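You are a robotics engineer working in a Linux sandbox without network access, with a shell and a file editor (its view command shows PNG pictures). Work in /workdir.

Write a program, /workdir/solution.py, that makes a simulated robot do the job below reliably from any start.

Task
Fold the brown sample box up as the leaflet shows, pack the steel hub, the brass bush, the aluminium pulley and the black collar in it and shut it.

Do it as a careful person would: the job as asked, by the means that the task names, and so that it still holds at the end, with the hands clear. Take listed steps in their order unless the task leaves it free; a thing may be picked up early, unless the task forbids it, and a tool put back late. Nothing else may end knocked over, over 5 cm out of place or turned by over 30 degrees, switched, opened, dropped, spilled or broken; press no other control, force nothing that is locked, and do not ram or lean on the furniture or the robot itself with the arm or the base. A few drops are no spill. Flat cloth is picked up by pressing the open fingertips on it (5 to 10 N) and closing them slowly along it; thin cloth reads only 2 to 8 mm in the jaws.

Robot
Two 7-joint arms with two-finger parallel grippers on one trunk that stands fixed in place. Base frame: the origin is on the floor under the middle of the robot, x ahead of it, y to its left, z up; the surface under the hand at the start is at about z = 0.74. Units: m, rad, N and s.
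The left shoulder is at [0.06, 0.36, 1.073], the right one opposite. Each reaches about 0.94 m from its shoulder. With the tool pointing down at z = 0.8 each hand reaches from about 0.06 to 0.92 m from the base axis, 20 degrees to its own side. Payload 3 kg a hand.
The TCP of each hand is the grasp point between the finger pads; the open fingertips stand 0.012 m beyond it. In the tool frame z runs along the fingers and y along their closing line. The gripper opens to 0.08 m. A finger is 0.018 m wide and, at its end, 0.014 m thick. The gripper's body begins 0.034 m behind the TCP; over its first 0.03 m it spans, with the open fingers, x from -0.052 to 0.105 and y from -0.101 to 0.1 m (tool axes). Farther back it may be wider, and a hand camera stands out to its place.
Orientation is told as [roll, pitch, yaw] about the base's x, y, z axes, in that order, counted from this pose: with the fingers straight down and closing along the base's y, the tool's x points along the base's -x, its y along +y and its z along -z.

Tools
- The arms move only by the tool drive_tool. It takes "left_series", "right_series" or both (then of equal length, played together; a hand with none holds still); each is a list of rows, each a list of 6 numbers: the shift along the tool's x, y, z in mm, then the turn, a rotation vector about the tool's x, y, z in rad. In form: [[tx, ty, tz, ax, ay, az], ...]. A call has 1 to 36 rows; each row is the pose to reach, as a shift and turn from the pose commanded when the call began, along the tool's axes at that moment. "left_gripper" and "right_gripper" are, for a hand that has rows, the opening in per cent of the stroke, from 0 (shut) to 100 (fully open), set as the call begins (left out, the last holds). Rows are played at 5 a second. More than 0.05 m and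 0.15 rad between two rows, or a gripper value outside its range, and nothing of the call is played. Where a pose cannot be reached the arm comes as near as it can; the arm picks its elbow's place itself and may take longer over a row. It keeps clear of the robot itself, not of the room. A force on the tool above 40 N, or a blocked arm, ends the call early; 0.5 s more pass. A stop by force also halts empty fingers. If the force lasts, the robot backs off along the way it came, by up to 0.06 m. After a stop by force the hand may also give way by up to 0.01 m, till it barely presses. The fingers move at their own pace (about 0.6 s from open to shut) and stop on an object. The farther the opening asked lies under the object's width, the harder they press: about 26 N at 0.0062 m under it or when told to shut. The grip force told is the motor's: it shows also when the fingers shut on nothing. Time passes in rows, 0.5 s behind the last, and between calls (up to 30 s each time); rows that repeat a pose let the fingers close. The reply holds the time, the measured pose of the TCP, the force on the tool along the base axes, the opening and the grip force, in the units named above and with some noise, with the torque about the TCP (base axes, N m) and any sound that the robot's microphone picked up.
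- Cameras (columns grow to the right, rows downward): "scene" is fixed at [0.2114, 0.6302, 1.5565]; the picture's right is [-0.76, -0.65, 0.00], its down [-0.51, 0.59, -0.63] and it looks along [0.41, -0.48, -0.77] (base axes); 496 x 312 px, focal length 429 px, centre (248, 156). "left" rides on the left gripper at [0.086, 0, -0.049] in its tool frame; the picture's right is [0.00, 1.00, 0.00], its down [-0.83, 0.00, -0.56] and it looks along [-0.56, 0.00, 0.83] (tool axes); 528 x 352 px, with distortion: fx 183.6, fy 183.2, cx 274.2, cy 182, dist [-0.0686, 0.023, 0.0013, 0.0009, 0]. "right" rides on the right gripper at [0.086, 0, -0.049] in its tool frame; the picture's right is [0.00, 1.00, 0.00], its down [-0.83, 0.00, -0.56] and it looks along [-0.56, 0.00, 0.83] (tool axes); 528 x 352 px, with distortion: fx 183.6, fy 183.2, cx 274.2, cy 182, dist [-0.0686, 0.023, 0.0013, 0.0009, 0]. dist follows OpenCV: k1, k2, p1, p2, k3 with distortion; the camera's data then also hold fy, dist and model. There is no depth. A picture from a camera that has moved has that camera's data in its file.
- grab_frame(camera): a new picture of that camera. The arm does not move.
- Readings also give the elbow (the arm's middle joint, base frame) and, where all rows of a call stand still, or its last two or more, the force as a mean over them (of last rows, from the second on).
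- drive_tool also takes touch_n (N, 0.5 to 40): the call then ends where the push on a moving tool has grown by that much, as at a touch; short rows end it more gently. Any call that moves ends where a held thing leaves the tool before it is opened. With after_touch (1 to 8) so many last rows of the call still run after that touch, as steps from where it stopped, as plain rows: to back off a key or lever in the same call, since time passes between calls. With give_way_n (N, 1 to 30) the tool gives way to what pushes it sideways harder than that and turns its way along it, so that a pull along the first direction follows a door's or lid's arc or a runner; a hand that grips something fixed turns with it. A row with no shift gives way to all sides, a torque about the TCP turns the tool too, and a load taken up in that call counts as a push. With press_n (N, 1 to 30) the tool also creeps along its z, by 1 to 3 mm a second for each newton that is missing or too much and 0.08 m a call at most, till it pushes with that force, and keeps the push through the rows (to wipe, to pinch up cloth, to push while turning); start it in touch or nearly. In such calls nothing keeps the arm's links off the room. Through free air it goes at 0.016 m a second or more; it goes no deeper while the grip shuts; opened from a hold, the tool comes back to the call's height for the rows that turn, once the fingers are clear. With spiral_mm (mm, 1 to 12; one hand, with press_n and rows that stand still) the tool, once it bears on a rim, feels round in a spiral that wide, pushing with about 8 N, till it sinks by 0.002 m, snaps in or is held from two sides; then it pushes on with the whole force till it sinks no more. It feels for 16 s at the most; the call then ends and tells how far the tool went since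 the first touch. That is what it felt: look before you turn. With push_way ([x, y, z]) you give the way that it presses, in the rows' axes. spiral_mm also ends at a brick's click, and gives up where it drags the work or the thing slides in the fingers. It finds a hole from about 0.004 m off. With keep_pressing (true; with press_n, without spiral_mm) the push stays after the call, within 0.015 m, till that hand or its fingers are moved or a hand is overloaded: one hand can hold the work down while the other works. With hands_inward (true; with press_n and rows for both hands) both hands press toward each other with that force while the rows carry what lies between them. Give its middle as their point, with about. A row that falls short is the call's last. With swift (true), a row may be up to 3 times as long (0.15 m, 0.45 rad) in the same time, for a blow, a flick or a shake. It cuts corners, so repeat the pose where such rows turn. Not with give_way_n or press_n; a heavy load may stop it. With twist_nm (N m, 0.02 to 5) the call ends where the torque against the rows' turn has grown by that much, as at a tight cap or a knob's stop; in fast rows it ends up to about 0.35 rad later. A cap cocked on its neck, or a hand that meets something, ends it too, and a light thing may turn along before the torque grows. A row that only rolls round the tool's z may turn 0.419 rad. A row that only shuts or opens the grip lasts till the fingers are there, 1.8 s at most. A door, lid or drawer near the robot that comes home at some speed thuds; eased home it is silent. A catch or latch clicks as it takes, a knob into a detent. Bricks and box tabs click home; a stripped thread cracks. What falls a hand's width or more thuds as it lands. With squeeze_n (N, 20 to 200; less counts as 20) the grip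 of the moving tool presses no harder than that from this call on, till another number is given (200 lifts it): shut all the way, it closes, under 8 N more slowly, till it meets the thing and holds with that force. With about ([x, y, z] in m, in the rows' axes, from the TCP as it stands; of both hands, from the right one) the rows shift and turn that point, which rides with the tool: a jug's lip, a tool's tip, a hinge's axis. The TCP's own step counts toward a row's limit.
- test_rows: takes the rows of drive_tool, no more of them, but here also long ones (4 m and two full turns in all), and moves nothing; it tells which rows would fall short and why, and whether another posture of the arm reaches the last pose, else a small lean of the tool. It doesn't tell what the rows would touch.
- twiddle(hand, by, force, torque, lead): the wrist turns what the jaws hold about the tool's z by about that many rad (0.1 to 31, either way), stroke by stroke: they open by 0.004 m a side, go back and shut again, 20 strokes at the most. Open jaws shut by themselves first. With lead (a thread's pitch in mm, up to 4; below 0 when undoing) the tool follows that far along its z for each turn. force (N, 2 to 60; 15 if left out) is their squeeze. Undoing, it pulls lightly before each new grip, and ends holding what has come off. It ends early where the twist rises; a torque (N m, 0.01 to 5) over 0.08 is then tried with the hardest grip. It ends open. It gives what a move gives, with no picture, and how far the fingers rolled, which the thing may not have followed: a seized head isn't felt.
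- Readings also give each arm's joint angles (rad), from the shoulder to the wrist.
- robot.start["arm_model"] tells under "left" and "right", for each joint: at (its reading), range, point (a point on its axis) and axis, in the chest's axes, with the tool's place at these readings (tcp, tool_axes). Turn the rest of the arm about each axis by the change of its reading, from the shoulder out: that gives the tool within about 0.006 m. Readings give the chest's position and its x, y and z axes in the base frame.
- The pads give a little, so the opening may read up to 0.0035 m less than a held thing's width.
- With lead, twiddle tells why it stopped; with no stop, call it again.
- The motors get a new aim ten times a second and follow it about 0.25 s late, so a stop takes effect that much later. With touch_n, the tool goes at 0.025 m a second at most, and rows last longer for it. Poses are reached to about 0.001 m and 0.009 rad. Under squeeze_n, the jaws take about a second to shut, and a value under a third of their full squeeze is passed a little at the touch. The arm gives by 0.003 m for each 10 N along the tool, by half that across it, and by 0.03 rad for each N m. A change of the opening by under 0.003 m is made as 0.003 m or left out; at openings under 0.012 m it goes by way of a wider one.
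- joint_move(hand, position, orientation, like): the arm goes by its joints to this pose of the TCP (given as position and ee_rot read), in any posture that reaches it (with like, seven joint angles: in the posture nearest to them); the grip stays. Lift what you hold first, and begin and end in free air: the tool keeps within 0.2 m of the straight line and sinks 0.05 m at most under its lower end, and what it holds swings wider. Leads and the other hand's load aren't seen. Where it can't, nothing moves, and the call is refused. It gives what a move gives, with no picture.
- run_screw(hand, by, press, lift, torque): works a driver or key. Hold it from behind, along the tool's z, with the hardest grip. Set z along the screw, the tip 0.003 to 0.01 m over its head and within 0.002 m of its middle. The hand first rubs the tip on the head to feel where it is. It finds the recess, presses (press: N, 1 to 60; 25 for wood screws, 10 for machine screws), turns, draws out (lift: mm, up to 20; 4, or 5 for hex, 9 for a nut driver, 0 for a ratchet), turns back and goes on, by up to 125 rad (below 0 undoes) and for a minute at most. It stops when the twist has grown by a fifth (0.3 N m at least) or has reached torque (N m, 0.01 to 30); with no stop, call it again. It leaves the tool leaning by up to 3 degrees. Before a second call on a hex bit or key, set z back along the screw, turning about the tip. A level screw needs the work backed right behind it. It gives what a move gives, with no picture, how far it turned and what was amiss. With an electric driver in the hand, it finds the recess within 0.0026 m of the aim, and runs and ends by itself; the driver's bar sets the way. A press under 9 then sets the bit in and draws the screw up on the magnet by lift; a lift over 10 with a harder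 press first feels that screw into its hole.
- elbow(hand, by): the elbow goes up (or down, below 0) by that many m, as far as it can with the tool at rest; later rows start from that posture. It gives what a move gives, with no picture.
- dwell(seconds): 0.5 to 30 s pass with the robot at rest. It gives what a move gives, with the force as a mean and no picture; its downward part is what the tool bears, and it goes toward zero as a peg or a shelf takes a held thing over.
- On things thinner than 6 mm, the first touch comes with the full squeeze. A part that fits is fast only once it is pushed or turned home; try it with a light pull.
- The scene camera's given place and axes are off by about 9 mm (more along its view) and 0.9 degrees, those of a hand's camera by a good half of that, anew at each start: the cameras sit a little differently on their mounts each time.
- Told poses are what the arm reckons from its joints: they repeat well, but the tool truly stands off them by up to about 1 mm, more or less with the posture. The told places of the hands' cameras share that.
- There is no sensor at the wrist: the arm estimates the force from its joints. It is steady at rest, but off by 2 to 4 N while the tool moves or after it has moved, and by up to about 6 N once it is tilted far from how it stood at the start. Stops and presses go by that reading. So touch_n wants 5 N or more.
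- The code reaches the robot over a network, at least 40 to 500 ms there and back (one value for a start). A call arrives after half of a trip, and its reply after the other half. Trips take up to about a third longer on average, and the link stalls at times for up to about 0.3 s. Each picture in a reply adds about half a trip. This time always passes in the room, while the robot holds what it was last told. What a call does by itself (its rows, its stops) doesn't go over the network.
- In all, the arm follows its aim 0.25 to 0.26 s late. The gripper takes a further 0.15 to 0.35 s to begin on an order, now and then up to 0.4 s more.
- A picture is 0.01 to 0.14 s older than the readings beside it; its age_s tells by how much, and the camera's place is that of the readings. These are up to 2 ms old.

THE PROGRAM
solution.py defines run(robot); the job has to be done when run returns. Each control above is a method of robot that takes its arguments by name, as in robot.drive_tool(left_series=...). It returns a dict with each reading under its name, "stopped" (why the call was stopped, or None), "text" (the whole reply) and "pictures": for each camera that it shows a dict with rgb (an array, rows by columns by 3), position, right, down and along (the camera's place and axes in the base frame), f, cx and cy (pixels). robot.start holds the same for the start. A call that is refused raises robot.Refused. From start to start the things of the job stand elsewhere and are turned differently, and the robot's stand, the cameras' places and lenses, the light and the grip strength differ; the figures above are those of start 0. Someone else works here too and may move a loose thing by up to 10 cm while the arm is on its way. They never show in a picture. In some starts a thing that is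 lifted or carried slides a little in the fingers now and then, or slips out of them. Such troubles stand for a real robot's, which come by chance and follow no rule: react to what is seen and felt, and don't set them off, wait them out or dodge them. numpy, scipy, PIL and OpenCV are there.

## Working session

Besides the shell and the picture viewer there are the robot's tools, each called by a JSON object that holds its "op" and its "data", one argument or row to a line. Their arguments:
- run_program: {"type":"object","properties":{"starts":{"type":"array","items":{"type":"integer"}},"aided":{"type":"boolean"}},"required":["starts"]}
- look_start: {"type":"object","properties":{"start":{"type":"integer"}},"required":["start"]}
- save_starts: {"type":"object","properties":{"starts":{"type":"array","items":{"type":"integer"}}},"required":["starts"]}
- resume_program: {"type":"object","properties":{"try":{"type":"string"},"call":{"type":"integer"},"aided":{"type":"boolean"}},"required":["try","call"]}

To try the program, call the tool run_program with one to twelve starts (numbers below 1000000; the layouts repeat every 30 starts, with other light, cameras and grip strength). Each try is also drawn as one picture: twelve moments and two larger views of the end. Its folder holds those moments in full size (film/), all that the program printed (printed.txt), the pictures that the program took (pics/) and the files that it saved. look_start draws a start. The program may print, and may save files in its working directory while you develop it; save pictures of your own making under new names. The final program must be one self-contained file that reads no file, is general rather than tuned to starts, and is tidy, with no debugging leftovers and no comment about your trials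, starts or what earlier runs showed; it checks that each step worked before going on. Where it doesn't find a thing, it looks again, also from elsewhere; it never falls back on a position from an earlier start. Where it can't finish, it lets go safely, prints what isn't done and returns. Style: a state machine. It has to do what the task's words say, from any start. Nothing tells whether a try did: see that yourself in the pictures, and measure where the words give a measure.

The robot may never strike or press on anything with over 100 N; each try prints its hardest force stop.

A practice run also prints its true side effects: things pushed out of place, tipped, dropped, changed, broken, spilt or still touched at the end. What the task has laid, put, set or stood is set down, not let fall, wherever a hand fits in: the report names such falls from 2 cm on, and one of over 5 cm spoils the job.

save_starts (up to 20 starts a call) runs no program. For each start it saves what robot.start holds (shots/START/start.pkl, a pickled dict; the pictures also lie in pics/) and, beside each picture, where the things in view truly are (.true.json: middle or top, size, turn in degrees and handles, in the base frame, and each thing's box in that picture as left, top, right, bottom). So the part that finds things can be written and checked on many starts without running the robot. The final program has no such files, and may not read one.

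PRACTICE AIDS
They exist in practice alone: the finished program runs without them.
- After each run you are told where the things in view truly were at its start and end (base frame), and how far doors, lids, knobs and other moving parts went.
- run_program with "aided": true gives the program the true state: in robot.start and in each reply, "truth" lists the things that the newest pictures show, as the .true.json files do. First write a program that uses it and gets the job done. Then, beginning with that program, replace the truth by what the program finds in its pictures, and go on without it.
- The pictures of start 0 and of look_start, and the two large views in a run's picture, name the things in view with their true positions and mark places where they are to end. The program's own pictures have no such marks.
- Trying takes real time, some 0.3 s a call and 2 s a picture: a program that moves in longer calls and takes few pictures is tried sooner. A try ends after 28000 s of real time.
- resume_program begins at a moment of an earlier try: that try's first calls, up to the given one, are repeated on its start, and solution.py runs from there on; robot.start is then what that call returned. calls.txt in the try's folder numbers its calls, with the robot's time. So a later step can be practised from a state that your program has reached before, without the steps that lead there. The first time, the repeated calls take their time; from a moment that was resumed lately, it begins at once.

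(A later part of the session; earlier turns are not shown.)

```bash
cd /workdir && ls && cat lib.py
```

```text
__pycache__
at.sh
fing.pkl
kin.py
last.sh
lay.py
lib.py
pics
runs
shots
solution.py
start0
steps.py
v
vis.py
Try 046 call 125 = ears done, hands up. (lg prints the clock; ./at.sh clock gives the call number)
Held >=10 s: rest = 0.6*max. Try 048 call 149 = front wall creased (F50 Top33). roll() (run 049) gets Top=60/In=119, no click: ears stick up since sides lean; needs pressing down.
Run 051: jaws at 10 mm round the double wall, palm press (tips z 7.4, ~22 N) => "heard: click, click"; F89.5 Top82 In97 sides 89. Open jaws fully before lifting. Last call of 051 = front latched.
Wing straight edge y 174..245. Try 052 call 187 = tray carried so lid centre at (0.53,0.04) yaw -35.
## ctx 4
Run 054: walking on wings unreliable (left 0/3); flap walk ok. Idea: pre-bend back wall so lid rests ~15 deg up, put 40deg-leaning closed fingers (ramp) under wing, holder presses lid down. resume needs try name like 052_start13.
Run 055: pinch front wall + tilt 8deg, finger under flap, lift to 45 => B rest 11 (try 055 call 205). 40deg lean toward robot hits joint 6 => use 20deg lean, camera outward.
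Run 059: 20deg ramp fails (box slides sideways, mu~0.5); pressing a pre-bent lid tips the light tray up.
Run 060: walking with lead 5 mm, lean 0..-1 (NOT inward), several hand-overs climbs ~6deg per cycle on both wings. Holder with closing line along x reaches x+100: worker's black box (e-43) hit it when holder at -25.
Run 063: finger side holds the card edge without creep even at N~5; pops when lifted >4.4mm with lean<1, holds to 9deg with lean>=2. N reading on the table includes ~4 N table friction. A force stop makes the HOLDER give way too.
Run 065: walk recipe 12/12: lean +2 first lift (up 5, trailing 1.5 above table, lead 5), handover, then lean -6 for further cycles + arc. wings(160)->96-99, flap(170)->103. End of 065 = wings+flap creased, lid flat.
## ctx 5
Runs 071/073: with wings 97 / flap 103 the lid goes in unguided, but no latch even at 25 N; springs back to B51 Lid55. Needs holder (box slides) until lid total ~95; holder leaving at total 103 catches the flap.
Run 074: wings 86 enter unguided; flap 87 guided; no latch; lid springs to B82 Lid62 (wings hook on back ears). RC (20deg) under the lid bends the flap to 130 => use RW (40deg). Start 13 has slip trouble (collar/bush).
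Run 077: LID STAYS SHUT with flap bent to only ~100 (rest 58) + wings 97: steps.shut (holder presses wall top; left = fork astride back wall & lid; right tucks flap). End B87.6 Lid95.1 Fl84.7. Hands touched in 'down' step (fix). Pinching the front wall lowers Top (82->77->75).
import numpy as np, cv2, pickle, os
from scipy.spatial.transform import Rotation as Rot
np.set_printoptions(precision=4, suppress=True, linewidth=200)
R0=np.diag([-1.,1,-1])
def rot(ax,deg):
    a={'x':[1,0,0],'y':[0,1,0],'z':[0,0,1]}[ax] if isinstance(ax,str) else np.array(ax,float)/np.linalg.norm(ax)
    return Rot.from_rotvec(np.radians(deg)*np.array(a,float)).as_matrix()
def T(R=np.eye(3),p=(0,0,0)):
    M=np.eye(4); M[:3,:3]=R; M[:3,3]=p; return M
def meas(r,h):
    return T(Rot.from_euler('xyz',r[h+'_ee_rot']).as_matrix()@R0, r[h+'_position'])
def interp(A,B,t):
    rv=Rot.from_matrix(A[:3,:3].T@B[:3,:3]).as_rotvec()
    return T(A[:3,:3]@Rot.from_rotvec(rv*t).as_matrix(), A[:3,3]*(1-t)+B[:3,3]*t)
def dist(A,B):
    return np.linalg.norm(A[:3,3]-B[:3,3]), Rot.from_matrix(A[:3,:3].T@B[:3,:3]).magnitude()
def row(A,B):
    D=np.linalg.inv(A)@B
    return [float(v) for v in list(D[:3,3]*1000)+list(Rot.from_matrix(D[:3,:3]).as_rotvec())]
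class Bot:
    def __init__(s,robot):
        s.robot=robot; s.r=robot.start; s.cmd={h:meas(s.r,h) for h in ('left','right')}; s.n=0; s.quiet=False
    def go(s,left=None,right=None,step=0.04,astep=0.13,hold=0,**kw):
        W={h:(w if isinstance(w,list) else [w]) for h,w in (('left',left),('right',right)) if w is not None}
        n=max(len(w) for w in W.values())
        for h in W: W[h]=[s.cmd[h]]+W[h]+[W[h][-1]]*(n-len(W[h]))
        P={h:[] for h in W}
        for i in range(n):
            k=1
            for h in W:
                d,a=dist(W[h][i],W[h][i+1]); k=max(k,int(np.ceil(d/step-1e-6)),int(np.ceil(a/astep-1e-6)))
            for h in W: P[h]+=[interp(W[h][i],W[h][i+1],(j+1)/k) for j in range(k)]
        for h in W: P[h]+=[P[h][-1]]*hold
        N=len(next(iter(P.values())))
        for i in range(0,N,36):
            a={h+'_series':[row(s.cmd[h],p) for p in P[h][i:i+36]] for h in P}
            s.r=s.robot.drive_tool(**a,**kw); s.n+=1
            for h in P: s.cmd[h]=P[h][i:i+36][-1]
            if s.r['stopped']:
                print('STOPPED',s.r['stopped'])
                for h in P: s.cmd[h]=meas(s.r,h)
                break
            for h in ([] if s.quiet else P):
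                d,a=dist(s.cmd[h],meas(s.r,h))
                f=np.linalg.norm(s.r[h+'_contact_force'])
                if d>0.003+f*0.0005 or a>0.03+f*0.004: print('SHORT',s.n,h,round(d,4),round(a,3),round(f),s.r[h+'_joint angles'])
                if d>0.015+f*0.0005 or a>0.15: raise SystemExit
        return s.r
    def air(s,**kw):
        G={h:(kw[h][-1] if isinstance(kw[h],list) else kw[h]) for h in ('left','right') if h in kw}
        s.quiet=True; s.go(**kw)
        for i in range(3):
            off={h:G[h] for h in G if dist(G[h],meas(s.r,h))[0]>0.0025 or dist(G[h],meas(s.r,h))[1]>0.02}
            if not off: break
            print('resync',{h:np.round(dist(G[h],meas(s.r,h)),3) for h in off})
            for h in off: s.cmd[h]=meas(s.r,h)
            s.go(**off)
        else: print('CANNOT'); raise SystemExit
        s.quiet=False
    def pic(s,c):
        s.g=s.robot.grab_frame(camera=c); s.n+=1
        return s.g['pictures'][c]
SH={'left side':'Ls','right side':'Rs','left front ear':'Lf','right front ear':'Rf','left back ear':'Lb','right back ear':'Rb','front wall':'F','wall top':'Top','inner wall':'In','back wall':'B','lid':'Lid','left lid wing':'Lw','right lid wing':'Rw','lid flap':'Fl'}
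def tr(r):
    out=[]
    for t in r.get('truth',[]):
        n=t['name'].replace('brown sample box','').strip()
        if n=='': out.insert(0,f"box{t['centre']} y{t['yaw']} t{t['tilt']}")
        elif n in SH and abs(t['now'])>0.4: out.append(f"{SH[n]}={t['now']}")
    return ' '.join(out)
def log(b,tag='',h='left'):
    r=b.r
    print(f"[{b.n}] {tag} p={np.array(r[h+'_position'])} F={r[h+'_contact_force']} w={r[h+'_width']} g={r[h+'_finger_force']} | {tr(r)}", [l for l in r['text'].split('\n') if 'sound' in l.lower() or 'heard' in l.lower()] or '')
def truebox(r):
    th={t['name'].replace('brown sample box','').strip():t for t in r['truth']}
    loc={'left side':(-110.6,0),'right side':(110.6,0),'back wall':(0,100.8),'front wall':(0,-100.8),'inner wall':(0,-155.1),'left back ear':(-110.5,100.2),'right back ear':(110.5,100.2),'left front ear':(-110.5,-102.4),'right front ear':(110.5,-102.4),'lid':(0,196.5),'left lid wing':(-100.4,199.3),'right lid wing':(100.4,199.3),'lid flap':(0,287.3),'':(0,0)}
    A=np.array([loc[k] for k in th if k in loc])/1000; B=np.array([th[k]['centre'][:2] for k in th if k in loc])
    a=(A-A.mean(0))@[1,1j]; c=(B-B.mean(0))@[1,1j]
    y=np.angle((a.conj()*c).sum()); R=rot('z',np.degrees(y))
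    o=B.mean(0)-R[:2,:2]@A.mean(0)
    return T(R,[o[0],o[1],0.74])
def tip(F,R,p,off=(0,0,12)):
    return F@T(R,(np.array(p,float)-R@np.array(off,float))/1000)
def ang(r,k):
    for t in r['truth']:
        if SH.get(t['name'].replace('brown sample box','').strip())==k: return t['now']
def ori(az,lx=0,ly=0):
    """camera toward azimuth az (deg, box frame); top of hand leans by (lx,ly) deg toward +x,+y"""
    R=rot('z',az-180)@R0
    a=np.hypot(lx,ly)
    return R if a<1e-9 else rot([-ly,lx,0],a)@R
def lg(b,tag=''):
    r=b.r; s=''
    for h in ('left','right'):
        p=(np.linalg.inv(b.F)@meas(r,h)@[0,0,.012,1])[:3]*1000
        s+=f" {h[0].upper()}({p[0]:.1f},{p[1]:.1f},{p[2]:.1f})F{np.round(r[h+'_contact_force']).astype(int).tolist()}".replace(', ',',')
    print(f"[{r['clock']:.1f}] {tag}{s} | {tr(r)}".replace(', ',','), *[l for l in r['text'].split('\n') if 'sound' in l.lower() or 'heard' in l.lower()])
def sn(d): return np.sin(np.radians(d))
def cs(d): return np.cos(np.radians(d))
def thing(r,name):
    for t in r['truth']:
        if t['name']==name: return t
def truebox2(r):
    th={t['name'].replace('brown sample box','').strip():t for t in r['truth']}
    loc={'left side':(-86.5,0),'right side':(86.5,0),'back wall':(0,76.6),'front wall':(0,-76.6)}
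    A=[(0,0)]+[loc[k] for k in th if k in loc]; B=[th['']['centre'][:2]]+[th[k]['pivot'][:2] for k in th if k in loc]
    A=np.array(A)/1000; B=np.array(B)
    a=(A-A.mean(0))@[1,1j]; c=(B-B.mean(0))@[1,1j]
    y=np.angle((a.conj()*c).sum()+0.01*np.exp(1j*np.radians(th['']['yaw']))); R=rot('z',np.degrees(y))
    o=B.mean(0)-R[:2,:2]@A.mean(0)
    return T(R,[o[0],o[1],0.74])
W0=T(p=[0,0,0.74])
```

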